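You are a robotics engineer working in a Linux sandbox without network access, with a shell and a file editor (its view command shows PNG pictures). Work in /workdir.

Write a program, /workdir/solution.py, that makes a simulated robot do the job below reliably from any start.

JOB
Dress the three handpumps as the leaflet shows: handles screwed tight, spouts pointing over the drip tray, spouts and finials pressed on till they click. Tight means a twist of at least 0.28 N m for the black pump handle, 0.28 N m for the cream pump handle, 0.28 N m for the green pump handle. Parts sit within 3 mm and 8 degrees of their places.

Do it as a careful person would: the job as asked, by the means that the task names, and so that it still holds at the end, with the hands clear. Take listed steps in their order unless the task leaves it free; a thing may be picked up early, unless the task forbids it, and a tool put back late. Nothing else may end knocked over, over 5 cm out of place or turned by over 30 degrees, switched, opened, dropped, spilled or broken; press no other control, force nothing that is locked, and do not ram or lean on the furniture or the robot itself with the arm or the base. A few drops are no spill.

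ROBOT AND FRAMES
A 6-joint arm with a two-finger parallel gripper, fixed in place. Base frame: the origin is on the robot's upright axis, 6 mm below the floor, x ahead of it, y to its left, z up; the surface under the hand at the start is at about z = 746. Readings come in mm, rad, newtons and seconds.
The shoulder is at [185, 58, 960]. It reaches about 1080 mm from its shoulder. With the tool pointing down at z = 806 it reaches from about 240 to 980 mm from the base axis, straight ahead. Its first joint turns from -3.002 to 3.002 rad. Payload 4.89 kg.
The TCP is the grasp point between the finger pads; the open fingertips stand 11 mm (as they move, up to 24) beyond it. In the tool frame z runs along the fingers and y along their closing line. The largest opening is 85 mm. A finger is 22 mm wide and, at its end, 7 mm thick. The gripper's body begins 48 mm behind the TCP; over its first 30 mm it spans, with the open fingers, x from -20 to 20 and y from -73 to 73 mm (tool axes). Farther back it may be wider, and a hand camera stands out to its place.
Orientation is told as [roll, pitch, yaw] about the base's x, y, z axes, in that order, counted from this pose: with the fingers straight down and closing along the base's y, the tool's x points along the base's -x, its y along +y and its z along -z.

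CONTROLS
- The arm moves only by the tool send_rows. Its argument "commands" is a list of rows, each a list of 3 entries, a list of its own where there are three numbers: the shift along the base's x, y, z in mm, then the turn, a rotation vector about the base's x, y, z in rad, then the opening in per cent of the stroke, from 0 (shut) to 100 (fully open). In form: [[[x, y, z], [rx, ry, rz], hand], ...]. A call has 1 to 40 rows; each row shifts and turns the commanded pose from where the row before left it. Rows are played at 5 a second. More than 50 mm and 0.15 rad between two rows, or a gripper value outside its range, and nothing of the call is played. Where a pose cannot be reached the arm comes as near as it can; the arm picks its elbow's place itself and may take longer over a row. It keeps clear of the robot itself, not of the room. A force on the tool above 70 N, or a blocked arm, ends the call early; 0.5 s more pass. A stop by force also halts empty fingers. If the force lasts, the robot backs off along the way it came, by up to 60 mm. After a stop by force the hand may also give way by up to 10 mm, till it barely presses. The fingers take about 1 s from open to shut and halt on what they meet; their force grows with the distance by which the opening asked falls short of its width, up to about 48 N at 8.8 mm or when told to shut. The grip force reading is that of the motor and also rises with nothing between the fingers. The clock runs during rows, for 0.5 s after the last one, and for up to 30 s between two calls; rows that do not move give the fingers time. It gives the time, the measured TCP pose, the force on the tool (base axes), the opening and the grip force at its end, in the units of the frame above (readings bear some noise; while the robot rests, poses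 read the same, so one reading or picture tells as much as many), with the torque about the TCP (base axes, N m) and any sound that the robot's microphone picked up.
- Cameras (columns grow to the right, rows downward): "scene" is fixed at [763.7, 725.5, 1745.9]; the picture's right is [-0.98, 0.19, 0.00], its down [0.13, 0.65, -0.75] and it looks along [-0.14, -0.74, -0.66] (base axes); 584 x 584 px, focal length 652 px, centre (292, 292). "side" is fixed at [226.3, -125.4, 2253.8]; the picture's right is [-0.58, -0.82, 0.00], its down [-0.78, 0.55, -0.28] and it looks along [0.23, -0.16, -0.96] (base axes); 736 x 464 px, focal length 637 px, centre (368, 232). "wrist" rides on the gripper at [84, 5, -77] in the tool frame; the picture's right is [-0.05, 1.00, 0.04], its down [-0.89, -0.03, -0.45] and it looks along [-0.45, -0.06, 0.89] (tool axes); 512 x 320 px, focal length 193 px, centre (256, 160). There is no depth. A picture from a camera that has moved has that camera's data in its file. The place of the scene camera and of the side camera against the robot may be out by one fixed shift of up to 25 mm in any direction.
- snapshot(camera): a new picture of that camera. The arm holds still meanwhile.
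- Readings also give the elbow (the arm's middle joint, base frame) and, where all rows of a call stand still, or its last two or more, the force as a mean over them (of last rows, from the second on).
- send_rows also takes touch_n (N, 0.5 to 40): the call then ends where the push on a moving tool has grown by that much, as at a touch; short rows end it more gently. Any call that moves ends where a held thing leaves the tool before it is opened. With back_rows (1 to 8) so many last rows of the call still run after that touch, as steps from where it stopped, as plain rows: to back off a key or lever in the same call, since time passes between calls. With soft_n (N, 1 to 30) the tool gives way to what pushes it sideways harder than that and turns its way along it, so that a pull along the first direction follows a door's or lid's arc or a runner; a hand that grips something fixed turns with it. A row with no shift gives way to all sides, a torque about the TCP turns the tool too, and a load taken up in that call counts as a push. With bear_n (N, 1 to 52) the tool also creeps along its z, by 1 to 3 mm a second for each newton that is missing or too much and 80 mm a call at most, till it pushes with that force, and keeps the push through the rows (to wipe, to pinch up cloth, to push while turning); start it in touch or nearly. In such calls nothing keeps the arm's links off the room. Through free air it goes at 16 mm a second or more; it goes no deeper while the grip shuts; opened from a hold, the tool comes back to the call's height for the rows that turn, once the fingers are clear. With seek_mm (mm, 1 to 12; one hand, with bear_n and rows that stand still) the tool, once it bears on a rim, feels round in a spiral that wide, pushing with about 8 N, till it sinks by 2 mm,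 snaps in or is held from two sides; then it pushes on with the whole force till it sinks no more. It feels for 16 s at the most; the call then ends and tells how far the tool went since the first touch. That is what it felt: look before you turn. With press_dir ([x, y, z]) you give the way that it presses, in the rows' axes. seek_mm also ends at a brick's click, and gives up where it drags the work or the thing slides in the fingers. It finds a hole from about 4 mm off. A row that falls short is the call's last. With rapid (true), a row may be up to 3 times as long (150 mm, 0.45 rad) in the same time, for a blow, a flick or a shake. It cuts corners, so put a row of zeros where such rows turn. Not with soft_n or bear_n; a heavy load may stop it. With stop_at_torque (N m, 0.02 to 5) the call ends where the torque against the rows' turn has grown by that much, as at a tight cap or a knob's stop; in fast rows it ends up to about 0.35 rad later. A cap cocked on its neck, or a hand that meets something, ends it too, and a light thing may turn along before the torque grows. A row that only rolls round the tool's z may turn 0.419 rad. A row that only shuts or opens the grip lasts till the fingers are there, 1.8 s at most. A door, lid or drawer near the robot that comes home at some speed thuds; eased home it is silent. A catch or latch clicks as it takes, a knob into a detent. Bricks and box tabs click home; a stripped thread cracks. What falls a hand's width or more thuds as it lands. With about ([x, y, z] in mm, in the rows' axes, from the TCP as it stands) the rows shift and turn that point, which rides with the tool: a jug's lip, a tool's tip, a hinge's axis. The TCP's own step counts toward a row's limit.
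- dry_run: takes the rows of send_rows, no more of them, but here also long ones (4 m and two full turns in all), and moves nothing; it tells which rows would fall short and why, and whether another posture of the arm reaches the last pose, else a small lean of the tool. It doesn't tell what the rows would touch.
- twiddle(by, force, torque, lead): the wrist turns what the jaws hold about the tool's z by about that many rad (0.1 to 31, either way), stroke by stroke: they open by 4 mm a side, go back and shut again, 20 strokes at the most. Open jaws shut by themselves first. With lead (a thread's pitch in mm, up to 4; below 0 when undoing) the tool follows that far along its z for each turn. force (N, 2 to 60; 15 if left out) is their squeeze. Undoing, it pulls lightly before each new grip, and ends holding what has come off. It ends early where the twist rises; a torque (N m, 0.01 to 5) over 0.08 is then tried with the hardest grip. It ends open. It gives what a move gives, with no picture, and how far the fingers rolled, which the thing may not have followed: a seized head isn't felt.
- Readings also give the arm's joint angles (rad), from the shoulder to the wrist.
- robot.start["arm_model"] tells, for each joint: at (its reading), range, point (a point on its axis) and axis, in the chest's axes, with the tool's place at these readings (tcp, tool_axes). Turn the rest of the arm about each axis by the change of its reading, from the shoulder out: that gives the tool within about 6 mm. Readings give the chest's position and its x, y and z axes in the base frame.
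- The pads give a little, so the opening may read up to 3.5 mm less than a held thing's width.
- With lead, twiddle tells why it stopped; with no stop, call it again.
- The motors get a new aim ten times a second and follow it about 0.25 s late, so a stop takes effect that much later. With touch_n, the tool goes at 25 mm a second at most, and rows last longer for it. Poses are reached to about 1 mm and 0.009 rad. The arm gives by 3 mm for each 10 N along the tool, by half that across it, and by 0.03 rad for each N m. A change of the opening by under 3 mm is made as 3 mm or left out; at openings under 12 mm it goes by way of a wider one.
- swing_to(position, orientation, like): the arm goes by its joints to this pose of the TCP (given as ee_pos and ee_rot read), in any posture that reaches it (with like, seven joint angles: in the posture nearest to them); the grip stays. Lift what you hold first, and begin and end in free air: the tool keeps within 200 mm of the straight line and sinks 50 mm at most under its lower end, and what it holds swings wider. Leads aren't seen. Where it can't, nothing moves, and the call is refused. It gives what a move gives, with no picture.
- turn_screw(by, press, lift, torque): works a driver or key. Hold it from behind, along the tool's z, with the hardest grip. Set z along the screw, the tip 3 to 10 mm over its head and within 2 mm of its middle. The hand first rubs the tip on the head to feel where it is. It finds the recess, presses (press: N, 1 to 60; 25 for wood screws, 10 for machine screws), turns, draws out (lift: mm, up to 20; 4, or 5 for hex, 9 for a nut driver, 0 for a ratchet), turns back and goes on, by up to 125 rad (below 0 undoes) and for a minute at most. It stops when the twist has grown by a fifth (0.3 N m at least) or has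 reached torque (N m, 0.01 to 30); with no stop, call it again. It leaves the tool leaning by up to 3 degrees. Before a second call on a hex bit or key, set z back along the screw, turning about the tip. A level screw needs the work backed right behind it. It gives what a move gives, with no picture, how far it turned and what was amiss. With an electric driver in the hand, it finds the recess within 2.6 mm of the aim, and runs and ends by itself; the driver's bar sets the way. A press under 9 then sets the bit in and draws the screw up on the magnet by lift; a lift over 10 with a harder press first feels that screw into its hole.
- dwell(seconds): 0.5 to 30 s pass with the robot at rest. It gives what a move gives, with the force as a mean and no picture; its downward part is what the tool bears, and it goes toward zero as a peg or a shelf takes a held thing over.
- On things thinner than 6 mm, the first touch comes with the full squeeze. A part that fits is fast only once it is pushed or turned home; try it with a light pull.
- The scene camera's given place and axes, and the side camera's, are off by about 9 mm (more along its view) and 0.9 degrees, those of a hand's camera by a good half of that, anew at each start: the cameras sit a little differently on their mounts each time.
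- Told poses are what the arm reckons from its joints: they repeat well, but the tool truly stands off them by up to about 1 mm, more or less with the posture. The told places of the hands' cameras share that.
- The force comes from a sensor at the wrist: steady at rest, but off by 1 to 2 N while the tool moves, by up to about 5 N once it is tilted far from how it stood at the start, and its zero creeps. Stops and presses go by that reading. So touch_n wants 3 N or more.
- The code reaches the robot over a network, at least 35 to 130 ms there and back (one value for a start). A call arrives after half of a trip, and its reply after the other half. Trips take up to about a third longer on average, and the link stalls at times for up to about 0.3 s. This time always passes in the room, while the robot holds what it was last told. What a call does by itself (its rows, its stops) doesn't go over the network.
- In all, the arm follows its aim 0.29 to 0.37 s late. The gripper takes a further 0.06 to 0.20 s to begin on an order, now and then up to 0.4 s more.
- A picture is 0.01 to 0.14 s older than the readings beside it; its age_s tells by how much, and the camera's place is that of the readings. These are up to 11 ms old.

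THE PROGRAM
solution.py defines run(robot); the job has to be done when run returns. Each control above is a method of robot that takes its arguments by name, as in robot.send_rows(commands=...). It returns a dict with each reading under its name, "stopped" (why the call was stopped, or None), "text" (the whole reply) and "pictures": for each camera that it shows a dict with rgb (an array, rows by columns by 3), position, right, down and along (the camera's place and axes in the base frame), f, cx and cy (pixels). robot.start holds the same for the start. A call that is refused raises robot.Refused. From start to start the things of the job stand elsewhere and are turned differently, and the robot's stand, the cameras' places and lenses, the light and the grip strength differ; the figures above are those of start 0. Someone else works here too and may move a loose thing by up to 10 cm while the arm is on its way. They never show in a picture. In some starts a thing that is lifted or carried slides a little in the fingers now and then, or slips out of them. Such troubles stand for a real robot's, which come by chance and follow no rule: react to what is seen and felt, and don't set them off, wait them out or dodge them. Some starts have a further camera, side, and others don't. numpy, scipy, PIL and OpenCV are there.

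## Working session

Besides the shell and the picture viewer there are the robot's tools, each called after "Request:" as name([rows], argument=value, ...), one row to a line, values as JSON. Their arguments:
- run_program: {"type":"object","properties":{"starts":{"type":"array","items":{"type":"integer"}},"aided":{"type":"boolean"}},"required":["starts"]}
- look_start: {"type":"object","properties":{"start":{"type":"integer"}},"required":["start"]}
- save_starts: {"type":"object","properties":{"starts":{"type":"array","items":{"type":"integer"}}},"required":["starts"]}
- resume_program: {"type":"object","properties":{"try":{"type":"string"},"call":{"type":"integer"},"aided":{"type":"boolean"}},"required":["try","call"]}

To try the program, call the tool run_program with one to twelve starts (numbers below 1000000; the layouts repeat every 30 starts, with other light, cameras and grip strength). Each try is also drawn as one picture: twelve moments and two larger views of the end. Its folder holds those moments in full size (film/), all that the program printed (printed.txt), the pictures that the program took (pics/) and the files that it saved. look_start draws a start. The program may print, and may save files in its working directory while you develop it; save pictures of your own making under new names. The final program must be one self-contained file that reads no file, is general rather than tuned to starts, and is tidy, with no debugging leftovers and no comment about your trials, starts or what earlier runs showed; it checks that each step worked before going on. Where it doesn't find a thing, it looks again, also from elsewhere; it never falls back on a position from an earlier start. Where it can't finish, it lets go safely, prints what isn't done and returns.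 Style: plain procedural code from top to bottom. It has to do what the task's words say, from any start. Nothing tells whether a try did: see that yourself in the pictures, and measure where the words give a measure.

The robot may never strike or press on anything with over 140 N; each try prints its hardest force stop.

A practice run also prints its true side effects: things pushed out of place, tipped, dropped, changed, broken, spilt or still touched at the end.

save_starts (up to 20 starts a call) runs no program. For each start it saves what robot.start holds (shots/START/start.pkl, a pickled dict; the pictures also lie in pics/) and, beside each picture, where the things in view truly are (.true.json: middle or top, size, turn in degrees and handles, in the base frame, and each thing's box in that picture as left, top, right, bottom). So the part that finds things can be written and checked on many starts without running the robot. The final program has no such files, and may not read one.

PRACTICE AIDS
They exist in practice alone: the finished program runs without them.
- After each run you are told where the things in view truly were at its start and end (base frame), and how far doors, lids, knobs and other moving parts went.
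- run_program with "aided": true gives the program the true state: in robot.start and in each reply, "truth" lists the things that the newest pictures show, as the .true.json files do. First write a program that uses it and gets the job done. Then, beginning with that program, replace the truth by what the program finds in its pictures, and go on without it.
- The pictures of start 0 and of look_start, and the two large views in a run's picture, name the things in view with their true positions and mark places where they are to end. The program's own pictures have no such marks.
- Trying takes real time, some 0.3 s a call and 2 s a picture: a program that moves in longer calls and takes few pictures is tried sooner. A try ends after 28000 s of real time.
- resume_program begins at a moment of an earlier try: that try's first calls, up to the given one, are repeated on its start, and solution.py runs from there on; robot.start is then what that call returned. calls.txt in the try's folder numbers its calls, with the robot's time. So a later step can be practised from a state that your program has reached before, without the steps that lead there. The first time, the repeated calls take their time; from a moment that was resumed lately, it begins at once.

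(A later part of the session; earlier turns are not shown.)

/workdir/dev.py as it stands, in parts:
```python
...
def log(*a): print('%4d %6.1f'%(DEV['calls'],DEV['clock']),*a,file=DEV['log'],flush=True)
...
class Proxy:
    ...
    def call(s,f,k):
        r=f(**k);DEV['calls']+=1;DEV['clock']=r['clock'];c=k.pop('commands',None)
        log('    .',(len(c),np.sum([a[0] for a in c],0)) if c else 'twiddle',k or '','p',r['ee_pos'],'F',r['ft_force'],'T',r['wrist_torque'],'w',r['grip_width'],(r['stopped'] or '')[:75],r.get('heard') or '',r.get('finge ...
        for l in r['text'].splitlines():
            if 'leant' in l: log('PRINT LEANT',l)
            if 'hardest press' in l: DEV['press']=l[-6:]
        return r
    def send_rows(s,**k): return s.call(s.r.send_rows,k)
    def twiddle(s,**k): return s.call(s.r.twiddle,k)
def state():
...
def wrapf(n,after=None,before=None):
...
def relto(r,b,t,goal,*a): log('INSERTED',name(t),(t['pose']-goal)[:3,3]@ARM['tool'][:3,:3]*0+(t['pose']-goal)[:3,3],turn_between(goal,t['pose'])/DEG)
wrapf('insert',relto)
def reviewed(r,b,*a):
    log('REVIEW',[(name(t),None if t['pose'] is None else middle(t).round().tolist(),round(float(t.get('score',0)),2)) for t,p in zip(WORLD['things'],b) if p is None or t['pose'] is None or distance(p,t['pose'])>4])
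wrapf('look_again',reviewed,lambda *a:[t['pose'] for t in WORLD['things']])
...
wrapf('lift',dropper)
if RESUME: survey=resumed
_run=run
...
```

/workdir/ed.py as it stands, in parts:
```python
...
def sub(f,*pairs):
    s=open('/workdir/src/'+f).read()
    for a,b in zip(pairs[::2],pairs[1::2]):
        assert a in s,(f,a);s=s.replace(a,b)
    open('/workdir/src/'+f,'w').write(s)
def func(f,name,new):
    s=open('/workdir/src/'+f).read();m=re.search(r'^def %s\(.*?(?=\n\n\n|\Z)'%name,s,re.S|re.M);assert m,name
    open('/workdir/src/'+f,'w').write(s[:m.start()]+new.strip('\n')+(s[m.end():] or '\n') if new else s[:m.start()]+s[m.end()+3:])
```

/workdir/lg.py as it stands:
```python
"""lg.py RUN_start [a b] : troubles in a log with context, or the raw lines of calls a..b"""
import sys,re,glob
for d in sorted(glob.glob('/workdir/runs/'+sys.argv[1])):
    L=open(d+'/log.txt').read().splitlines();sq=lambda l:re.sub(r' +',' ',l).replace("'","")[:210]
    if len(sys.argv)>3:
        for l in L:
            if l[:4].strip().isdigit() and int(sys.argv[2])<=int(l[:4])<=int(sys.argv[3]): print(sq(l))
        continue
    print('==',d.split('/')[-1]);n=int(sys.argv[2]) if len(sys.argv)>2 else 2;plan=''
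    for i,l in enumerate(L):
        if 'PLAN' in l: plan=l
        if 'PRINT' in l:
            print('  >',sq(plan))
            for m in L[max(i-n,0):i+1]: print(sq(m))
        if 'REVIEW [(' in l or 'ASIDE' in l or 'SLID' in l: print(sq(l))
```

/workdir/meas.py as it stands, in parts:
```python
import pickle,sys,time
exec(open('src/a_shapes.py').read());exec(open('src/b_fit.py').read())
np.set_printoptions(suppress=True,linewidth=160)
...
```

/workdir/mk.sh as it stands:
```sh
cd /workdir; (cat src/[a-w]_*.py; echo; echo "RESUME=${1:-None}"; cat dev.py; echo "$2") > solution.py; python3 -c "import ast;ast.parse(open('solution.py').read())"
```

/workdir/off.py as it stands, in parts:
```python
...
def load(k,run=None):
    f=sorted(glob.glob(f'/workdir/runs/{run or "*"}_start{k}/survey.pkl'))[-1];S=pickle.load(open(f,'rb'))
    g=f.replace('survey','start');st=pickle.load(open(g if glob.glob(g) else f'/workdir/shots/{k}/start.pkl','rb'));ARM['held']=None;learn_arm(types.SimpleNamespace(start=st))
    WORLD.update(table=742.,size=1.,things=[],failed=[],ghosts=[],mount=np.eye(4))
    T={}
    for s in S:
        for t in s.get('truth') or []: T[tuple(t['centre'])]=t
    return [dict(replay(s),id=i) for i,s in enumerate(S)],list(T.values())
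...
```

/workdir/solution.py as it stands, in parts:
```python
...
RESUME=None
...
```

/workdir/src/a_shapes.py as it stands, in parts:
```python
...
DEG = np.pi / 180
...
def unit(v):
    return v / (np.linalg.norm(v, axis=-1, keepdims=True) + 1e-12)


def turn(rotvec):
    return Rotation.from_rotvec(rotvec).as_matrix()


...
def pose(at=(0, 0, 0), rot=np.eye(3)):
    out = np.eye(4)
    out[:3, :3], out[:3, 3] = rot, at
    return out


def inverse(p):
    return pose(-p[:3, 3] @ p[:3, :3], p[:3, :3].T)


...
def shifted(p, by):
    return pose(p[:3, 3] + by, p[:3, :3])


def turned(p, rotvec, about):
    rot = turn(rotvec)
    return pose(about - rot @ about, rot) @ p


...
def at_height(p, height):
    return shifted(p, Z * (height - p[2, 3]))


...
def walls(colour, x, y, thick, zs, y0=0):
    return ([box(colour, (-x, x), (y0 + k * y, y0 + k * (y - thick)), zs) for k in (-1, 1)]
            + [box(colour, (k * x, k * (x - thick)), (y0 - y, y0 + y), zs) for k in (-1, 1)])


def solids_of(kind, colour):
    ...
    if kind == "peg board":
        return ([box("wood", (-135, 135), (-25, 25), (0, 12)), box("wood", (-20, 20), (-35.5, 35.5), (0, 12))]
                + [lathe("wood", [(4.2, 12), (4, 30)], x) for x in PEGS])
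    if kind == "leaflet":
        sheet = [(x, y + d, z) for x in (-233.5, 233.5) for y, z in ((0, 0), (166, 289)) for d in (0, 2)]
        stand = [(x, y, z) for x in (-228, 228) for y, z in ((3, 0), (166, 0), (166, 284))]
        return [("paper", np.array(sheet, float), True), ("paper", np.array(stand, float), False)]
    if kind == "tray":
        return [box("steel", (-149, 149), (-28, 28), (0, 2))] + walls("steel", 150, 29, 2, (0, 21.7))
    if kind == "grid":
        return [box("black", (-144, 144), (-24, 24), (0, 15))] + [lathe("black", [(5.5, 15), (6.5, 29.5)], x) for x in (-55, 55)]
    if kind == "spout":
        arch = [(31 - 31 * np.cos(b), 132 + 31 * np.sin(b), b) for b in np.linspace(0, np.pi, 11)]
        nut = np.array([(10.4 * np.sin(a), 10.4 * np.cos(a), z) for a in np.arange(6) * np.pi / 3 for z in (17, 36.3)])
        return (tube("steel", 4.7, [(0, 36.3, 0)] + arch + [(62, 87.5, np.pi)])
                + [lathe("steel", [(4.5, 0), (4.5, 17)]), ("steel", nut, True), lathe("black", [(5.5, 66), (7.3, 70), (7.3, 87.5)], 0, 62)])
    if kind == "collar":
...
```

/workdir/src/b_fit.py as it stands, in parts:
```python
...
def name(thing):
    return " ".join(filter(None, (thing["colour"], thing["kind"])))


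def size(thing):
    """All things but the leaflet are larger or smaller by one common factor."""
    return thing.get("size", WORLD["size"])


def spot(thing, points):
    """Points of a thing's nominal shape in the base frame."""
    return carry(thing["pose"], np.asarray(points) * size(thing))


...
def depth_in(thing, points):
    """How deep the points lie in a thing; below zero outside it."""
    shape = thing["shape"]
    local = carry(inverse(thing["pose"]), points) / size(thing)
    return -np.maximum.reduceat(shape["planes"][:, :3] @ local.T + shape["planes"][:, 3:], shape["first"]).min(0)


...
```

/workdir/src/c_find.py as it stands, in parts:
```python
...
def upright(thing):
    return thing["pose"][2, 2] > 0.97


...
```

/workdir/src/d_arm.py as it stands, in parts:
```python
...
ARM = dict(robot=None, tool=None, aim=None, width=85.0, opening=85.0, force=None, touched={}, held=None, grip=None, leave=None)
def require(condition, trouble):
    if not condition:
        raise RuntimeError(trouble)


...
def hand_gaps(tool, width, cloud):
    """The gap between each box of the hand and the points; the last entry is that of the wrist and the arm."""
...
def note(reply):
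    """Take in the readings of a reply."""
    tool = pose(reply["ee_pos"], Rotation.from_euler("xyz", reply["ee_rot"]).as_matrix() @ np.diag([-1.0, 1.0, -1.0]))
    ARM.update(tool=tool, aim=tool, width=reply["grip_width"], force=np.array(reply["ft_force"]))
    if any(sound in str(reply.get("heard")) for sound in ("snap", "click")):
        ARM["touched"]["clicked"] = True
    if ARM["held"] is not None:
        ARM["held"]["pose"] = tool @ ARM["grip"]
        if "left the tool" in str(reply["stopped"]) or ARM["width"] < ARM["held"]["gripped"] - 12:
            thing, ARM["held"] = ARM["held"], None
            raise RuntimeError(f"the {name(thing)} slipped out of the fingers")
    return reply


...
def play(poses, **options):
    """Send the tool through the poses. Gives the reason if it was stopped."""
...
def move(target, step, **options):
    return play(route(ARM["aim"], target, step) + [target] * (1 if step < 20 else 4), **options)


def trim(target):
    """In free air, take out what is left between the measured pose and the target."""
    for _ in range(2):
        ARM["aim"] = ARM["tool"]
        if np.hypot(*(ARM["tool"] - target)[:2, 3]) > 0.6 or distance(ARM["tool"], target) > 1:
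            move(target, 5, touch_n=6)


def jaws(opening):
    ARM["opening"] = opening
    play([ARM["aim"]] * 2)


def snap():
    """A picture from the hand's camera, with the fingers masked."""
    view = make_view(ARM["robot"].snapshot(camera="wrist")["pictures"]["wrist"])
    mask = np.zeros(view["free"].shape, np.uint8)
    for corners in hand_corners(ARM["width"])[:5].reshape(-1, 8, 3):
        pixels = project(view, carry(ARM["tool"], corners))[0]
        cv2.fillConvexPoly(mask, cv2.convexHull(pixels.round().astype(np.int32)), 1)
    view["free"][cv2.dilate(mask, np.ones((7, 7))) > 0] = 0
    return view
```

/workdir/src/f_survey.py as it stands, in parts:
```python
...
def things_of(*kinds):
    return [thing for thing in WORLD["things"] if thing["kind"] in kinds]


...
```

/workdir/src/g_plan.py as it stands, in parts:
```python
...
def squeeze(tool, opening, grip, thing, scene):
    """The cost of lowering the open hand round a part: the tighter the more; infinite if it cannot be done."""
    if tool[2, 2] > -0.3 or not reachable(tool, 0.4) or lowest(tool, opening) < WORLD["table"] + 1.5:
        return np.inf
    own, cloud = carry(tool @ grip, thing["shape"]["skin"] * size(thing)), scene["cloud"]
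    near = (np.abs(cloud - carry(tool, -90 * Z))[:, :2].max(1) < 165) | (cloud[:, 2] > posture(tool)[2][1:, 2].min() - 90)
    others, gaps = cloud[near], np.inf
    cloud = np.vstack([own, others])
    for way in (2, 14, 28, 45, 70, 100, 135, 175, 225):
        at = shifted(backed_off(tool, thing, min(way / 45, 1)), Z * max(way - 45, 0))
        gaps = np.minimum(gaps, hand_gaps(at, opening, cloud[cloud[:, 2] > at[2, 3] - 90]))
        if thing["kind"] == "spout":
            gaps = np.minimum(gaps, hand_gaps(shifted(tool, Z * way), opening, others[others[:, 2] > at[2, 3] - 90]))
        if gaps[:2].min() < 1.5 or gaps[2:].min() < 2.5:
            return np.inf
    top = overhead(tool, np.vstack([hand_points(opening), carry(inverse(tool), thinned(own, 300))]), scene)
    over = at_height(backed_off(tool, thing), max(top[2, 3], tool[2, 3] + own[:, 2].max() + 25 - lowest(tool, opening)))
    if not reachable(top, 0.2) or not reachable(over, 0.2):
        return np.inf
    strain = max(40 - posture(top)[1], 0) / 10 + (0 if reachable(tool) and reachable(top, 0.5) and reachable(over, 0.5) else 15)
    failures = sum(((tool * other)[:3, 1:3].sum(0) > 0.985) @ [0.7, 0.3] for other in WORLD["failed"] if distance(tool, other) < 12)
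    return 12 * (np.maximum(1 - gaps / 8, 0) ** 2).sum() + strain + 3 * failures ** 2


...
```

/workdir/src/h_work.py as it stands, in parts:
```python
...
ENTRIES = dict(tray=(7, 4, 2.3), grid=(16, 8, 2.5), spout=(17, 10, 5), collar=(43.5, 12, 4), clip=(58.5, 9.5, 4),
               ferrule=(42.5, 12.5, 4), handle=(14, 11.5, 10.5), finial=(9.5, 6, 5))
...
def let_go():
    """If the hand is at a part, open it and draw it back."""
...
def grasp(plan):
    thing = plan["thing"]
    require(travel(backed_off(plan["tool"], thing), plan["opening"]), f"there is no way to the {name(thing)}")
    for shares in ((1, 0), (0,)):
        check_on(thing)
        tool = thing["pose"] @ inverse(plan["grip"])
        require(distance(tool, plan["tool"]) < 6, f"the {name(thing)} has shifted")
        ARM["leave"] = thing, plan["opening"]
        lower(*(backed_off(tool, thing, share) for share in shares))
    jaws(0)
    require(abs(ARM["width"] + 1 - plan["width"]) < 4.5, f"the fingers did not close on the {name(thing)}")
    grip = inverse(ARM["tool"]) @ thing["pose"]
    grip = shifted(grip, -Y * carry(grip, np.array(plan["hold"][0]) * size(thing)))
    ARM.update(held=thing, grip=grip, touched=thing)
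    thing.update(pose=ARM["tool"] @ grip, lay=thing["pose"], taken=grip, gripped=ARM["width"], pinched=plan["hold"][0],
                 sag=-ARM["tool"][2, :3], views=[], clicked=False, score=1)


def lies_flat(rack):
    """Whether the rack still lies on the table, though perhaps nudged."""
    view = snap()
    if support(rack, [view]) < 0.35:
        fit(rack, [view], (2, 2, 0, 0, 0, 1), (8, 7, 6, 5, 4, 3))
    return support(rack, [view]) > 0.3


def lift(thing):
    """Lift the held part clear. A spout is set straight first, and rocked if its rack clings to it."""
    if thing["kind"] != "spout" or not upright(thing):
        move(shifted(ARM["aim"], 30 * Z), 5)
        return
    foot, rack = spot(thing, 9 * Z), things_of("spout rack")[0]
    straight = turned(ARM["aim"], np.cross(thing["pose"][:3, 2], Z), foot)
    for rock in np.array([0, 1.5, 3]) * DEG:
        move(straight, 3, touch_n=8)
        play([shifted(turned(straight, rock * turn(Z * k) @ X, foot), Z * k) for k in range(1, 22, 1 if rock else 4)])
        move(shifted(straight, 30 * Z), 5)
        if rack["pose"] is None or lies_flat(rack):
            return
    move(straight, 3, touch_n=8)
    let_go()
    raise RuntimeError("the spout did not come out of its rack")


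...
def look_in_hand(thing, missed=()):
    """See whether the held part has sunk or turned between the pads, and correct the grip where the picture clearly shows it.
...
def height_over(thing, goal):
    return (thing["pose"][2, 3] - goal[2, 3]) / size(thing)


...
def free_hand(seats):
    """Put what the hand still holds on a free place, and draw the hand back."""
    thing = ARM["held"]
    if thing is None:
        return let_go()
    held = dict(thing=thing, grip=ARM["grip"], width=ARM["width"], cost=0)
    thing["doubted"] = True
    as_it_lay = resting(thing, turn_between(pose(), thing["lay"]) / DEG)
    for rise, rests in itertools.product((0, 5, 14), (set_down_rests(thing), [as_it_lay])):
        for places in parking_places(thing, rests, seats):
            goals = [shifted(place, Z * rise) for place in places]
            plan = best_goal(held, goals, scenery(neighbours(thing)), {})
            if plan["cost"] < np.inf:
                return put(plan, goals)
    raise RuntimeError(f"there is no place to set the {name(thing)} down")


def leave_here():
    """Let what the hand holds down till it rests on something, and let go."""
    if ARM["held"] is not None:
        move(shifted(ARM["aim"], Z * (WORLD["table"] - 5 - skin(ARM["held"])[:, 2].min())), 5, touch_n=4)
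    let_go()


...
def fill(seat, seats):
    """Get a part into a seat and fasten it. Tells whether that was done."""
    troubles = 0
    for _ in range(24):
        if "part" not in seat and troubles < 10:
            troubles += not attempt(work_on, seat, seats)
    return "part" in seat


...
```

```bash
cd /workdir && cat ed.py; cat > e1.py <<'E'
from ed import *
sub('a_shapes.py','walls("steel", 150, 29, 2, (0, 21.7))','walls("steel", 150.4, 29.4, 3.2, (0, 21.7))')
sub('g_plan.py','''    cloud = np.vstack([own, others])
''','''    cloud, least = np.vstack([own, others]), np.repeat([1.5, 2.5], [2, 9])
    if thing is ARM["held"]:
        least = np.minimum(least, hand_gaps(tool, opening, own) - 1)
''','if gaps[:2].min() < 1.5 or gaps[2:].min() < 2.5:','if (gaps < least).any():')
sub('d_arm.py','''def snap():''','''def load():
    """The weight that the wrist feels at rest."""
    return -ARM["robot"].dwell(seconds=0.5)["ft_force"][2]


def snap():''')
sub('h_work.py','''    jaws(0)
    require(abs(ARM["width"] + 1''','''    thing["tare"] = load()
    jaws(0)
    require(abs(ARM["width"] + 1''')
func('h_work.py','lift','''def lift(thing):
    """Lift the held part clear. A spout is set straight first, and rocked if the weight or the picture shows its rack clinging to it."""
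    if thing["kind"] != "spout" or not upright(thing):
        move(shifted(ARM["aim"], 30 * Z), 5)
        return
    foot, rack = spot(thing, 9 * Z), things_of("spout rack")[0]
    straight = turned(ARM["aim"], np.cross(thing["pose"][:3, 2], Z), foot)
    for rock, heavy in ((0, 2.2), (1.5, 2.5), (3, 2.8), (4, 3.2)):
        move(straight, 3, touch_n=8)
        play([shifted(turned(straight, rock * DEG * turn(Z * k) @ X, foot), Z * k) for k in range(1, 22, 1 if rock else 4)])
        move(shifted(straight, 30 * Z), 5)
        if load() - thing["tare"] < heavy and (rack["pose"] is None or lies_flat(rack)):
            return
    move(straight, 3, touch_n=8)
    let_go()
    raise RuntimeError("the spout did not come out of its rack")
''')
func('h_work.py','caught','''def walls_felt(way):
    """The tool's poses just short of the walls that the held part meets when it is shifted to either side."""
    begin, found = ARM["tool"], []
    for step in np.outer((1, -1), unit(way * [1, 1, 0])):
        if move(shifted(begin, 8 * step + Z), 1.5, touch_n=4):
            found.append(shifted(ARM["tool"], -1.5 * step))
        move(begin, 5)
    return found


def in_recess(tray):
    """Whether the tray lies between both ends of its recess; it is left midway. An end that rests on the rim is drawn off it."""
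    ends = walls_felt(tray["pose"][:3, 0])
    if len(ends) == 1:
        move(ends[0], 2.5)
        move(shifted(ends[0], -10 * Z), 2.5, touch_n=9)
        ends = walls_felt(tray["pose"][:3, 0])
    if len(ends) == 2:
        move(shifted(ends[0], (ends[1] - ends[0])[:3, 3] / 2), 2.5)
    return len(ends) == 2
''')
func('h_work.py','insert','''def taken_in(thing, goal):
    """Whether the part that was let down is in its seat rather than on or beside it. The tray and the grid have play, and are centred."""
    if height_over(thing, goal) > ENTRIES[thing["kind"]][1]:
        return False
    if thing["kind"] in ("tray", "grid"):
        trim(at_height(goal @ inverse(ARM["grip"]), ARM["tool"][2, 3] + 0.7))
    if thing["kind"] == "spout" and depth_in(things_of("plinth")[0], goal[None, :3, 3])[0] > 0:
        return len(walls_felt(ARM["tool"][:3, 1])) == 2
    return thing["kind"] != "tray" or in_recess(thing)


def insert(thing, goal):
    """Bring the held part over its seat and let it down by feel."""
    meets, _, home = ENTRIES[thing["kind"]]
    above, missed = shifted(goal, Z * (meets * size(thing) + 7)), []
    for reaches in ((3, 5), (5,), (5, 9)):
        for look in (True, False):
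            if not move(above @ inverse(ARM["grip"]), 5, touch_n=5):
                trim(above @ inverse(ARM["grip"]))
            if look:
                look_in_hand(thing, missed)
        for reach in (0,) + reaches:
            if reach:
                play([ARM["aim"]] * 5, bear_n=8, seek_mm=reach, press_dir=[0, 0, -1])
            touched = move(shifted(ARM["aim"], Z * (goal[2, 3] - thing["pose"][2, 3] - 9)), 2.5, touch_n=4)
            require(height_over(thing, goal) < meets + 15, f"something is in the way of the {name(thing)}")
            if not touched or height_over(thing, goal) < home:
                break
        if touched and taken_in(thing, goal):
            return
        missed.append(ARM["grip"])
        move(shifted(ARM["aim"], Z * (above[2, 3] + 10 - thing["pose"][2, 3])), 5)
    raise RuntimeError(f"the {name(thing)} did not go into its seat")
''')
sub('h_work.py','''    raise RuntimeError(f"there is no place to set the {name(thing)} down")
''','''    leave_here()
''','"""Put what the hand still holds on a free place, and draw the hand back."""','"""Put what the hand still holds on a free place, or else down where it is, and draw the hand back."""',
'''    for _ in range(24):
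        if "part" not in seat and troubles < 10:''','''    for _ in range(30):
        if "part" not in seat and troubles < 14:''')
E
python3 e1.py; grep -n "load(" src/*.py off.py dev.py | grep -v pickle
```

```text
import re
def sub(f,*pairs):
    s=open('/workdir/src/'+f).read()
    for a,b in zip(pairs[::2],pairs[1::2]):
        assert a in s,(f,a);s=s.replace(a,b)
    open('/workdir/src/'+f,'w').write(s)
def func(f,name,new):
    s=open('/workdir/src/'+f).read();m=re.search(r'^def %s\(.*?(?=\n\n\n|\Z)'%name,s,re.S|re.M);assert m,name
    open('/workdir/src/'+f,'w').write(s[:m.start()]+new.strip('\n')+(s[m.end():] or '\n') if new else s[:m.start()]+s[m.end()+3:])
src/d_arm.py:176:def load():
src/h_work.py:54:    thing["tare"] = load()
src/h_work.py:83:        if load() - thing["tare"] < heavy and (rack["pose"] is None or lies_flat(rack)):
off.py:8:def load(k,run=None):
```

```bash
cd /workdir && sed -i 's/def load():/def weight():/; s/\bload()/weight()/g' src/d_arm.py src/h_work.py; grep -h -B1 -A2 "slipped out" runs/02[89]*/log.txt runs/030*/log.txt | cut -c1-220 | grep -v "^--" | sed 's/array//' | head -40; cat runs/029*/log.txt runs/030*/log.txt | grep -o " w [0-9.]*" | awk '$2<8{print $2}' | sort -n | uniq -c | tr '\n' ' '
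```

```text
 240  585.7     . (33, ([326.9, 118.8,  61.7]))  p [449.6, -339.4, 898.9] F [0.1, -0.3, 0.6] T [0.03, 0.06, 0.0] w 0.0 stopped in row 17: the held thing left the tool; the commanded pose is now  thud  
 240  585.7 PRINT Trouble: the red clip slipped out of the fingers.
 241  587.2     . (2, ([0., 0., 0.]))  p [449.6, -339.4, 898.8] F [0.0, -0.6, 0.6] T [0.05, 0.05, 0.0] w 22.1    
 242  589.1     . (6, ([ 0.,  0., 45.]))  p [449.2, -339.0, 944.3] F [-0.1, -0.4, -0.2] T [0.03, 0.01, -0.01] w 22.1    
 386  941.0     . (8, ([ 0.,  0., 30.]))  p [656.4, -144.0, 803.7] F [-1.4, 2.7, 12.7] T [-0.05, 0.05, -0.03] w 0.0 stopped in row 7: the held thing left the tool; the commanded pose is now t   
 386  941.0 PRINT Trouble: the black handle slipped out of the fingers.
 387  943.8     . (2, ([0., 0., 0.]))  p [656.3, -144.1, 804.1] F [0.2, 0.5, -0.2] T [-0.05, 0.06, -0.03] w 50.8    
 388  945.7     . (6, ([ 0.,  0., 45.]))  p [655.9, -142.8, 842.9] F [0.3, 0.9, -0.5] T [-0.07, 0.05, -0.04] w 50.8    
 490 1251.2     . (24, ([  52.4, -119.5,   99.9]))  p [666.1, -158.7, 944.9] F [-1.1, -0.3, -0.6] T [0.06, -0.1, -0.09] w 0.0 stopped in row 10: the held thing left the tool; the commanded pose is now  thud, thud  
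 490 1251.2 PRINT Trouble: the black handle slipped out of the fingers.
 491 1253.1     . (2, ([0., 0., 0.]))  p [666.1, -158.7, 944.9] F [-0.8, -0.1, -0.7] T [0.03, -0.09, -0.07] w 55.2    
 492 1255.0     . (6, ([ 0.,  0., 45.]))  p [666.0, -158.6, 989.6] F [-1.5, 0.0, -0.8] T [0.0, -0.16, -0.13] w 55.2    
  43  134.5     . (22, ([-432.8,   35.8,    0. ]))  p [544.4, -583.2, 897.4] F [1.1, 0.1, 0.3] T [-0.01, 0.15, 0.0] w 15.3 stopped in row 9: the held thing left the tool; the commanded pose is now t   
  43  134.5 PRINT Trouble: the collar slipped out of the fingers.
  44  136.8     . (2, ([0., 0., 0.]))  p [544.5, -583.0, 897.3] F [0.7, 0.1, 0.4] T [0.0, 0.1, 0.0] w 75.2    
  45  138.7     . (6, ([ 0.,  0., 45.]))  p [544.2, -582.9, 941.9] F [0.4, 0.0, 0.3] T [0.0, 0.05, 0.02] w 75.2    
 321  774.8     . (4, ([ 0. ,  0. , 94.1]))  p [724.5, -291.7, 902.9] F [0.0, 0.7, -0.4] T [-0.12, 0.03, -0.04] w 0.0 stopped in row 4: the held thing left the tool; the commanded pose is now t   
 321  774.8 PRINT Trouble: the ferrule slipped out of the fingers.
 322  776.6     . (2, ([0., 0., 0.]))  p [724.5, -291.7, 903.1] F [-0.2, 0.6, -0.7] T [-0.11, -0.01, -0.04] w 41.6    
 323  778.5     . (6, ([ 0.,  0., 45.]))  p [724.3, -291.6, 947.5] F [0.0, 0.8, -0.5] T [-0.13, 0.02, -0.04] w 41.6    
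 154  387.9     . (22, ([316.7, 316.8,  -0. ]))  p [352.5, -663.2, 902.0] F [0.5, -0.2, -0.4] T [0.0, 0.05, -0.02] w 0.0 stopped in row 7: the held thing left the tool; the commanded pose is now t thud  
 154  387.9 PRINT Trouble: the spout slipped out of the fingers.
 155  389.6     . (2, ([0., 0., 0.]))  p [352.7, -663.0, 902.0] F [0.2, -0.7, -0.2] T [0.06, 0.03, 0.0] w 28.0    
 156  391.5     . (6, ([-11.5,  15.7,  40.6]))  p [340.8, -647.7, 942.2] F [0.5, -0.6, -0.7] T [0.03, 0.07, -0.01] w 28.0    
 609 1534.8     . (4, ([ 0. ,  0. , 90.6]))  p [574.3, -155.1, 897.3] F [0.8, 0.7, 0.0] T [-0.07, 0.11, 0.07] w 0.0 stopped in row 4: the held thing left the tool; the commanded pose is now t thud  
 609 1534.8 PRINT Trouble: the green handle slipped out of the fingers.
 610 1536.7     . (2, ([0., 0., 0.]))  p [574.3, -155.2, 897.2] F [1.0, 0.4, -0.3] T [-0.02, 0.16, 0.07] w 46.4    
 611 1538.5     . (6, ([ 0.,  0., 45.]))  p [573.9, -154.9, 942.1] F [0.3, 0.6, -0.3] T [-0.05, 0.06, 0.03] w 46.4    
 626 1587.2     . (3, ([ 0. ,  0. , 60.9]))  p [493.5, -166.4, 870.3] F [0.1, 0.4, 0.1] T [-0.05, 0.04, 0.03] w 0.0 stopped in row 3: the held thing left the tool; the commanded pose is now t   
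 626 1587.2 PRINT Trouble: the green handle slipped out of the fingers.
 627 1589.0     . (2, ([0., 0., 0.]))  p [493.4, -166.4, 870.4] F [0.5, 0.5, -0.1] T [-0.06, 0.09, 0.05] w 50.9    
 628 1590.9     . (6, ([ 0.,  0., 45.]))  p [493.1, -166.0, 915.3] F [0.5, 0.4, 0.2] T [-0.05, 0.04, 0.04] w 50.9    
 753 1877.0     . (8, ([ 0.,  0., 30.]))  p [813.8, 36.7, 805.2] F [0.0, 0.0, 0.3] T [0.0, 0.0, -0.01] w 0.0 stopped in row 8: the held thing left the tool; the commanded pose is now t   
 753 1877.0 PRINT Trouble: the finial slipped out of the fingers.
 754 1878.9     . (2, ([0., 0., 0.]))  p [813.8, 36.7, 805.1] F [-0.2, 0.4, 0.0] T [-0.05, -0.02, -0.01] w 41.3    
 755 1880.8     . (6, ([ 0.,  0., 45.]))  p [814.0, 36.9, 850.1] F [-0.2, -0.1, 0.1] T [0.02, -0.02, -0.02] w 41.3    
  41  121.7     . (8, ([ 0.,  0., 30.]))  p [450.7, -176.2, 810.0] F [0.2, 0.8, -0.2] T [-0.11, 0.03, 0.0] w 0.0 stopped in row 8: the held thing left the tool; the commanded pose is now t   
  41  121.7 PRINT Trouble: the tray slipped out of the fingers.
  42  123.2     . (2, ([0., 0., 0.]))  p [450.7, -176.2, 810.0] F [0.1, 0.4, -0.3] T [-0.05, 0.01, 0.0] w 19.9    
  43  125.2     . (6, ([ 0.,  0., 45.]))  p [450.9, -176.1, 855.0] F [0.6, 0.0, -0.2] T [0.0, 0.08, 0.0] w 19.9    
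     78 0.0      13 2.6      29 2.8      67 2.9      58 3.1      49 3.2      75 3.5      56 3.6      24 3.8      23 3.9     113 4.0      92 4.1       7 4.3      12 4.4      26 4.5 
```

```bash
cd /workdir && cat > e1.py <<'E'
from ed import *
sub('d_arm.py','ARM["width"] < ARM["held"]["gripped"] - 12','ARM["width"] < max(ARM["held"]["gripped"] - 12, 1)','return -ARM["robot"].dwell(seconds=0.5)["ft_force"][2]','return -note(ARM["robot"].dwell(seconds=0.5))["ft_force"][2]')
s=open('dev.py').read()
s=s.replace("    def twiddle(s,**k)","    def dwell(s,**k): return s.call(s.r.dwell,k)\n    def twiddle(s,**k)")
s=s.replace("wrapf('insert',relto)","wrapf('insert',relto)\nwrapf('weight',lambda r,b:ARM['held'] and log('WEIGHT %.2f'%(r-ARM['held']['tare'])))\nwrapf('walls_felt',lambda r,b,w:log('WALLS',name(ARM['held'] or dict(kind='?',colour='')),np.array([(q-b)[:3,3]@w for q in r or []])),lambda w:ARM['tool'])")
s=s.replace("if RESUME: survey=resumed","""BIAS={}
def biased(r,b,plan):
    t=plan['thing']
    if BIAS.get(t['kind']) and ARM['held'] is t:
        v=np.array(BIAS[t['kind']].pop(0),float);t['pose']=t['pose']@pose(v[:3],turn(v[3:]*DEG));ARM['grip']=t['taken']=inverse(ARM['tool'])@t['pose'];log('PRINT BIASED',v)
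wrapf('grasp',biased)
if RESUME: survey=resumed""")
open('dev.py','w').write(s)
E
python3 e1.py
sh mk.sh "('030_start32',58,2)" "BIAS.update(tray=[(-3.5,0,0,0,0,0)])"
```

```text
(no output)
```

Request:
resume_program(try="030_start32", call=58, aided=true)

```text
start 32: the program ran to its end; ended at 357 s after 80 calls; force stops 0; side effects: none; picture: runs/031_start32/film.png
truly, at the start (base frame, mm): drip tray middle [400.0, -718.0, 744.0], turned 139.0 degrees; drip grid middle [432.0, -460.0, 748.0], turned 50.0 degrees; pillar collar middle [366.0, -380.0, 740.0], turned 113.0 degrees; red pump clip middle [183.0, -544.0, 771.0], turned 104.0 degrees; handle ferrule middle [527.0, -267.0, 747.0], turned -132.0 degrees; pillar collar middle [902.0, -494.0, 740.0], turned 68.0 degrees; blue pump clip middle [259.0, -753.0, 771.0], turned -34.0 degrees; handle ferrule middle [750.0, -554.0, 747.0], turned -126.0 degrees; pillar collar middle [763.0, -400.0, 740.0], turned -77.0 degrees; yellow pump clip middle [125.0, -654.0, 771.0], turned 38.0 degrees; handle ferrule middle [696.0, -338.0, 747.0], turned -151.0 degrees; black pump handle middle [981.0, -331.0, 763.0], turned 112.0 degrees; brass finial middle [463.0, -271.0, 747.0], turned -162.0 degrees; swan neck spout middle [112.0, -740.0, 836.0], turned -136.0 degrees; cream pump handle middle [870.0, -162.0, 749.0], turned -55.0 degrees; brass finial middle [779.0, -246.0, 747.0], turned -90.0 degrees
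truly, at the end (base frame, mm): drip tray middle [606.0, -597.0, 750.0], turned -137.0 degrees; drip grid middle [605.0, -596.0, 758.0], turned -137.0 degrees; pillar collar middle [366.0, -380.0, 740.0], turned 113.0 degrees; red pump clip middle [183.0, -544.0, 771.0], turned 104.0 degrees; handle ferrule middle [527.0, -267.0, 747.0], turned -132.0 degrees; pillar collar middle [902.0, -494.0, 740.0], turned 68.0 degrees; blue pump clip middle [259.0, -753.0, 771.0], turned -34.0 degrees; handle ferrule middle [750.0, -554.0, 747.0], turned -126.0 degrees; pillar collar middle [763.0, -400.0, 740.0], turned -77.0 degrees; yellow pump clip middle [125.0, -654.0, 771.0], turned 38.0 degrees; handle ferrule middle [696.0, -338.0, 747.0], turned -151.0 degrees; black pump handle middle [981.0, -331.0, 763.0], turned 112.0 degrees; brass finial middle [463.0, -271.0, 747.0], turned -162.0 degrees; swan neck spout middle [112.0, -740.0, 836.0], turned -136.0 degrees; cream pump handle middle [870.0, -162.0, 749.0], turned -55.0 degrees; brass finial middle [779.0, -246.0, 747.0], turned -90.0 degrees
The three pumps are dressed.
plinth [ 518.6 -503.6  731.8] yaw -137.0 s 1.049 real 195
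```

```bash
cd /workdir && python3 lg.py 031_start32 63 125 | cut -c1-190 | sed 's/array//; s/stopped in row.*/STOP/'; sh mk.sh "('030_start47',161,5)"
```

```text
 63 197.8 . (18, ([-38.3, 41.5, -2.1])) p [633.4, -221.4, 986.3] F [0.5, -0.9, -0.4] T [0.14, 0.07, 0.0] w 85.1 
 65 202.3 . (18, ([ 14.5, -15.1, 2.4])) p [647.6, -236.9, 989.1] F [-0.2, -0.6, -1.0] T [0.07, -0.02, -0.01] w 85.1 
 66 202.3 REVIEW [(green handle, [660.0, -251.0, 750.0], 0.59)]
 66 202.3 PLAN tray seat c0 0/0 hold (0, 28, 14) open 20/18 r 808 cpu 0
 67 213.4 . (40, ([-264.6, -504.1, -143.4])) p [383.0, -740.7, 845.6] F [0.2, 0.1, -0.4] T [0.0, 0.04, -0.02] w 20.3 
 68 214.7 . (3, ([0., 0., 0.])) p [382.9, -740.8, 845.6] F [0.3, -0.1, -0.4] T [0.02, 0.05, -0.02] w 20.3 
 69 214.7 check tray moved(tool) [-2.3 1.4 0. ] [ 0. 0. -0.1] edge 0.79 paint 0.93 TRUE-est(tool) [-0.2 -0.5 -0.8] tilt 0/0 yaw 0
 70 219.4 . (19, ([ -2.5, 0.3, -80.1])) {touch_n: 6} p [380.6, -740.9, 765.1] F [0.0, 0.0, 0.1] T [0.02, 0.01, 0.0] w 20.3 
 71 219.4 check tray moved(tool) [-0.4 0.1 -0. ] [-0. 0. 0.] edge 0.78 paint 0.86 TRUE-est(tool) [ 0.2 -0.6 -0.8] tilt 0/0 yaw 0
 72 220.7 . (2, ([-0.5, 0.6, 0.4])) {touch_n: 6} p [380.1, -739.9, 765.2] F [-0.1, 0.0, -0.2] T [0.01, -0.02, 0.0] w 20.3 
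 73 221.7 . twiddle {seconds: 0.5} p [380.2, -739.9, 765.2] F [0.0, 0.1, 0.0] T [0.0, 0.01, -0.01] w 20.3 
 74 223.5 . (2, ([0., 0., 0.])) p [380.3, -739.9, 765.2] F [0.1, -0.2, -0.4] T [0.01, 0.0, 0.0] w 3.2 
 74 223.5 PRINT BIASED [-3.5 0. 0. 0. 0. 0. ]
 75 225.8 . (8, ([ 0., 0., 30.])) p [379.9, -739.9, 795.4] F [-0.4, -0.3, -2.0] T [0.02, -0.01, -0.03] w 3.2 
 76 227.2 . (3, ([ 0. , 0. , 60.3])) p [380.0, -740.2, 855.6] F [-0.1, -0.2, -1.8] T [0.01, 0.01, -0.01] w 3.2 
 77 231.5 . (18, ([242.3, 119.5, -0.3])) p [622.6, -620.5, 855.5] F [-0.3, -0.2, -1.5] T [-0.01, -0.07, 0.0] w 3.2 
 78 231.5 inhand tray moved(tool) [0. 0. 0.] [0. 0. 0.] edge 0.72 paint 0.82 TRUE-est(tool) [-2.6 0.8 -0.6] tilt 1/0 yaw 0
 79 234.2 . (8, ([-0.1, 0.1, -0.3])) p [622.8, -620.5, 855.8] F [-0.4, 0.1, -1.9] T [-0.04, -0.08, 0.01] w 3.2 
 80 234.2 inhand tray moved(tool) [-0. 0. -0.] [-0. -0. -0.] edge 0.69 paint 0.83 TRUE-est(tool) [-2.7 0.7 -0.3] tilt 1/0 yaw -0
 81 238.3 . (15, ([ -0.3, 0.1, -70. ])) {touch_n: 5} p [622.7, -620.7, 785.4] F [-0.1, -0.1, -1.5] T [0.01, -0.03, 0.0] w 3.2 
 82 238.3 inhand tray moved(tool) [0. 0. 0.] [ 0. -0. -0.] edge 0.79 paint 0.82 TRUE-est(tool) [-2.5 0.6 -0.7] tilt 1/0 yaw -0
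 83 239.8 . (2, ([-0.2, 0.3, 0.4])) {touch_n: 5} p [622.5, -620.2, 785.4] F [0.1, -0.2, -1.7] T [0.02, 0.0, 0.0] w 3.2 
 84 241.6 . (11, ([ 0. , 0. , -23.1])) {touch_n: 4} p [621.9, -620.8, 777.8] F [-0.4, -0.2, -0.8] T [-0.05, 0.07, -0.01] w 3.2 STOP
 85 259.2 . (5, ([0., 0., 0.])) {bear_n: 8, seek_mm: 3, press_dir: [0, 0, -1]} p [620.5, -620.0, 775.5] F [5.6, 2.3, 5.8] T [-0.09, 0.09, 0.99] w 3.6 
 86 260.3 . (7, ([ 0. , 0. , -13.5])) {touch_n: 4} p [620.4, -620.0, 775.5] F [-0.1, -1.3, 0.7] T [0.04, -0.03, 0.4] w 3.2 STOP
 87 267.8 . (5, ([0., 0., 0.])) {bear_n: 8, seek_mm: 5, press_dir: [0, 0, -1]} p [622.5, -621.7, 775.5] F [-0.6, 0.6, 0.7] T [0.03, -0.07, 0.15] w 3.2 STOP
 88 269.0 . (7, ([ 0. , 0. , -13.7])) {touch_n: 4} p [622.0, -621.9, 775.5] F [-0.3, -0.5, -0.2] T [0.09, -0.08, 0.07] w 3.2 STOP
 89 270.7 . (5, ([ 0. , 0. , 19.6])) p [622.1, -622.3, 794.6] F [0.1, -0.5, -1.9] T [0.07, -0.01, -0.02] w 3.2 
 90 272.1 . (3, ([ 0.5, 1.5, -9.3])) {touch_n: 5} p [622.6, -620.9, 785.9] F [-0.2, -0.3, -1.2] T [0.03, -0.04, 0.01] w 3.2 
 91 272.1 inhand tray moved(tool) [ 0. 0. -0.] [-0. 0. -0.] edge 0.71 paint 0.83 TRUE-est(tool) [-2.4 0.6 -0. ] tilt 2/0 yaw 0
 92 273.5 . (2, ([-0.1, 0.5, -0.1])) {touch_n: 5} p [622.5, -620.9, 785.9] F [-0.3, -0.5, -1.2] T [0.07, -0.07, 0.0] w 3.2 
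 93 274.9 . (11, ([ 0. , 0. , -23.5])) {touch_n: 4} p [623.0, -620.3, 782.6] F [-0.3, -0.7, -0.8] T [0.19, -0.19, 0.0] w 3.2 STOP
 94 280.3 . (5, ([0., 0., 0.])) {bear_n: 8, seek_mm: 5, press_dir: [0, 0, -1]} p [623.4, -619.3, 775.4] F [-0.2, -0.3, 0.3] T [0.08, -0.08, 0.01] w 3.2 STOP
 95 281.5 . (7, ([ 0., 0., -13.])) {touch_n: 4} p [623.4, -619.4, 775.4] F [0.0, -0.6, 0.5] T [0.04, -0.04, 0.03] w 3.2 STOP
 96 282.6 . (2, ([-0.9, -1. , 0.7])) {touch_n: 6} p [622.7, -620.8, 776.9] F [-0.4, 0.5, 1.4] T [-0.23, 0.39, -0.09] w 3.2 
 97 284.8 . (7, ([-5.8, -5.5, 1. ])) {touch_n: 4} p [617.1, -625.9, 777.9] F [0.3, 0.3, 0.5] T [-0.14, 0.27, -0.05] w 3.2 
 98 286.1 . (3, ([ 5.8, 5.5, -1. ])) p [622.4, -619.9, 776.7] F [-0.9, -1.0, 1.7] T [-0.19, 0.34, 0.0] w 3.2 
 99 288.2 . (7, ([5.8, 5.5, 1. ])) {touch_n: 4} p [626.0, -617.0, 776.2] F [-1.2, -1.3, -1.2] T [0.06, 0.02, -0.06] w 3.2 STOP
 100 289.5 . (3, ([-3.3, -3.8, 0.7])) p [624.8, -618.7, 777.0] F [5.6, 3.4, -1.7] T [0.2, -0.17, -0.08] w 3.2 
 100 289.5 WALLS tray [-3.5]
 101 290.8 . (3, ([ 2.2, 2.8, -0.7])) p [624.8, -618.6, 776.6] F [0.1, -0.1, -1.0] T [0.09, -0.03, -0.03] w 3.2 
 102 292.8 . (6, ([ 0., 0., -10.])) {touch_n: 9} p [625.3, -618.0, 771.2] F [-2.3, 1.5, 7.0] T [0.3, -0.13, -0.03] w 3.2 
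 103 294.2 . (8, ([-5.5, -5.4, 6. ])) {touch_n: 4} p [624.5, -618.5, 771.1] F [1.0, 1.4, 1.9] T [0.48, -0.41, 0.06] w 3.2 STOP
 104 295.3 . (2, ([0.8, 0.5, 0.1])) p [624.5, -618.5, 771.1] F [1.6, 2.1, 3.6] T [0.1, 0.05, -0.03] w 3.2 
 105 296.7 . (7, ([5.8, 5.5, 1. ])) {touch_n: 4} p [624.7, -618.2, 771.1] F [0.6, -0.4, 2.1] T [0.14, 0.0, -0.02] w 3.2 STOP
 106 297.8 . (2, ([0.6, 0.2, 0.1])) p [624.8, -618.3, 771.1] F [-1.8, -0.5, 4.8] T [0.17, 0.01, 0.0] w 3.2 
 106 297.8 WALLS tray [-0.6 2.1]
 107 299.0 . (2, ([-0.7, -0.3, -0.1])) p [624.8, -618.2, 771.1] F [-0.1, 0.4, 4.1] T [0.1, -0.01, 0.0] w 3.2 
 107 299.0 INSERTED tray [ 2.3 2.2 -0.4] [ 0.1 -0. -0. ]
 108 301.3 . (2, ([0., 0., 0.])) p [624.8, -618.2, 771.2] F [0.0, -0.6, -0.3] T [0.11, -0.02, -0.01] w 18.0 
 109 303.3 . (6, ([ 0., 0., 45.])) p [624.8, -618.1, 814.1] F [-0.1, -0.7, -0.7] T [0.11, 0.0, -0.01] w 18.0 
 110 303.3 stayed tray moved(tool) [0. 0. 0.] [0. 0. 0.] edge 0.83 paint 0.89 TRUE-est(tool) [ 0.2 0.9 -0.5] tilt 0/0 yaw -0
 110 303.3 FILL grid (0, 121.1, 10.3)
 110 303.3 PLAN grid seat c1 0/0 hold (-55, 0, 23) open 31/29 r 583 cpu 0
 111 304.7 . (2, ([ 0. , 0. , 29.7])) p [624.7, -618.4, 843.3] F [-0.2, -0.3, -1.0] T [0.06, -0.03, -0.03] w 18.0 
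 112 309.7 . (19, ([-155.9, 202.3, -0.1])) p [468.7, -416.1, 843.3] F [-0.2, -0.4, -0.1] T [0.07, -0.03, 0.01] w 30.8 
 113 309.7 check grid moved(tool) [ 0.1 0.1 -0. ] [-0. -0. -0.] edge 0.62 paint 0.85 TRUE-est(tool) [ 0.2 -0.6 -0.7] tilt 0/0 yaw -180
 114 313.8 . (16, ([ -0.1, -0.1, -68.4])) {touch_n: 6} p [468.8, -416.2, 775.5] F [0.1, -0.4, 0.2] T [0.07, 0.0, 0.01] w 30.8 
 115 313.8 check grid moved(tool) [-0. 0.2 -0. ] [ 0. 0. -0.] edge 0.60 paint 0.70 TRUE-est(tool) [ 0.3 -0.8 -0.7] tilt 0/0 yaw -180
 116 315.0 . (2, ([-0.4, -0.1, -0.6])) {touch_n: 6} p [468.5, -416.2, 774.5] F [-0.5, -0.5, 0.0] T [0.09, -0.09, 0.0] w 30.8 
 117 316.1 . twiddle {seconds: 0.5} p [468.5, -416.2, 774.5] F [-0.3, -0.5, -0.2] T [0.09, -0.05, 0.0] w 30.8 
 118 318.0 . (2, ([0., 0., 0.])) p [468.5, -416.2, 774.5] F [-0.2, -0.6, 0.1] T [0.08, 0.0, 0.01] w 14.4 
 119 320.4 . (8, ([ 0., 0., 30.])) p [467.6, -416.1, 805.0] F [-0.3, -0.6, -1.9] T [0.17, -0.08, -0.02] w 14.4 
 120 321.7 . (3, ([ 0., 0., 60.])) p [467.8, -416.2, 864.0] F [-0.2, 0.0, -1.6] T [0.06, -0.09, -0.02] w 14.4 
 121 328.5 . (30, ([ 94.5, -219.7, 0. ])) p [562.4, -635.9, 864.6] F [-0.1, -0.1, -1.3] T [-0.02, 0.03, -0.01] w 14.4 
 122 328.5 inhand grid moved(tool) [0. 0. 0.] [0. 0. 0.] edge 0.80 paint 0.96 TRUE-est(tool) [ 0.5 0.6 -0.5] tilt 1/1 yaw -180
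 123 332.1 . (13, ([ 0.6, 0. , -55.5])) {touch_n: 5} p [563.7, -635.8, 809.0] F [-0.3, -0.5, -1.2] T [0.05, 0.0, 0.0] w 14.4 
 124 333.2 . (2, ([-0.7, -0.1, 0.1])) {touch_n: 6} p [563.0, -636.0, 809.2] F [0.1, -0.6, -0.9] T [0.07, 0.03, 0.0] w 14.4 
 125 333.2 inhand grid moved(tool) [ 0. -0. 0.] [ 0. 0. -0.] edge 0.70 paint 0.95 TRUE-est(tool) [ 0.2 0.4 -0.1] tilt 0/0 yaw -179
```

Request:
resume_program(try="030_start47", call=161, aided=true)

```text
start 47: the program ran to its end; ended at 499 s after 44 calls; force stops 0; side effects: none; picture: runs/032_start47/film.png
truly, at the start (base frame, mm): drip tray middle [265.0, -418.0, 749.0], turned -139.0 degrees; drip grid middle [246.0, -667.0, 753.0], turned -38.0 degrees; pillar collar middle [692.0, -476.0, 746.0], turned -45.0 degrees; red pump clip middle [52.0, -583.0, 775.0], turned -165.0 degrees; handle ferrule middle [903.0, -266.0, 752.0], turned 100.0 degrees; pillar collar middle [770.0, -87.0, 746.0], turned -30.0 degrees; blue pump clip middle [155.0, -972.0, 775.0], turned -103.0 degrees; handle ferrule middle [566.0, -360.0, 752.0], turned 16.0 degrees; pillar collar middle [751.0, -387.0, 746.0], turned 27.0 degrees; yellow pump clip middle [172.0, -726.0, 775.0], turned -132.0 degrees; handle ferrule middle [838.0, -396.0, 752.0], turned -27.0 degrees; black pump handle middle [666.0, -134.0, 768.0], turned -10.0 degrees; brass finial middle [537.0, -69.0, 753.0], turned 157.0 degrees; swan neck spout middle [66.0, -765.0, 837.0], turned -138.0 degrees; cream pump handle middle [610.0, -425.0, 762.0], turned 136.0 degrees; brass finial middle [442.0, -229.0, 753.0], turned -123.0 degrees
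truly, at the end (base frame, mm): drip tray middle [506.0, -583.0, 755.0], turned 50.0 degrees; drip grid middle [505.0, -582.0, 763.0], turned -131.0 degrees; pillar collar middle [692.0, -476.0, 746.0], turned -45.0 degrees; red pump clip middle [52.0, -583.0, 775.0], turned -165.0 degrees; handle ferrule middle [903.0, -266.0, 752.0], turned 100.0 degrees; pillar collar middle [770.0, -87.0, 746.0], turned -30.0 degrees; blue pump clip middle [155.0, -972.0, 775.0], turned -103.0 degrees; handle ferrule middle [566.0, -360.0, 752.0], turned 16.0 degrees; pillar collar middle [751.0, -387.0, 746.0], turned 27.0 degrees; yellow pump clip middle [172.0, -726.0, 775.0], turned -132.0 degrees; handle ferrule middle [838.0, -396.0, 752.0], turned -27.0 degrees; black pump handle middle [666.0, -134.0, 768.0], turned -10.0 degrees; brass finial middle [537.0, -69.0, 753.0], turned 157.0 degrees; swan neck spout middle [549.0, -475.0, 854.0], turned -130.0 degrees; cream pump handle middle [630.0, -265.0, 755.0], turned 30.0 degrees; brass finial middle [442.0, -229.0, 753.0], turned -123.0 degrees
The three pumps are dressed.
plinth [ 414.  -504.8  737.8] yaw -130.0 s 0.999 real 84
```

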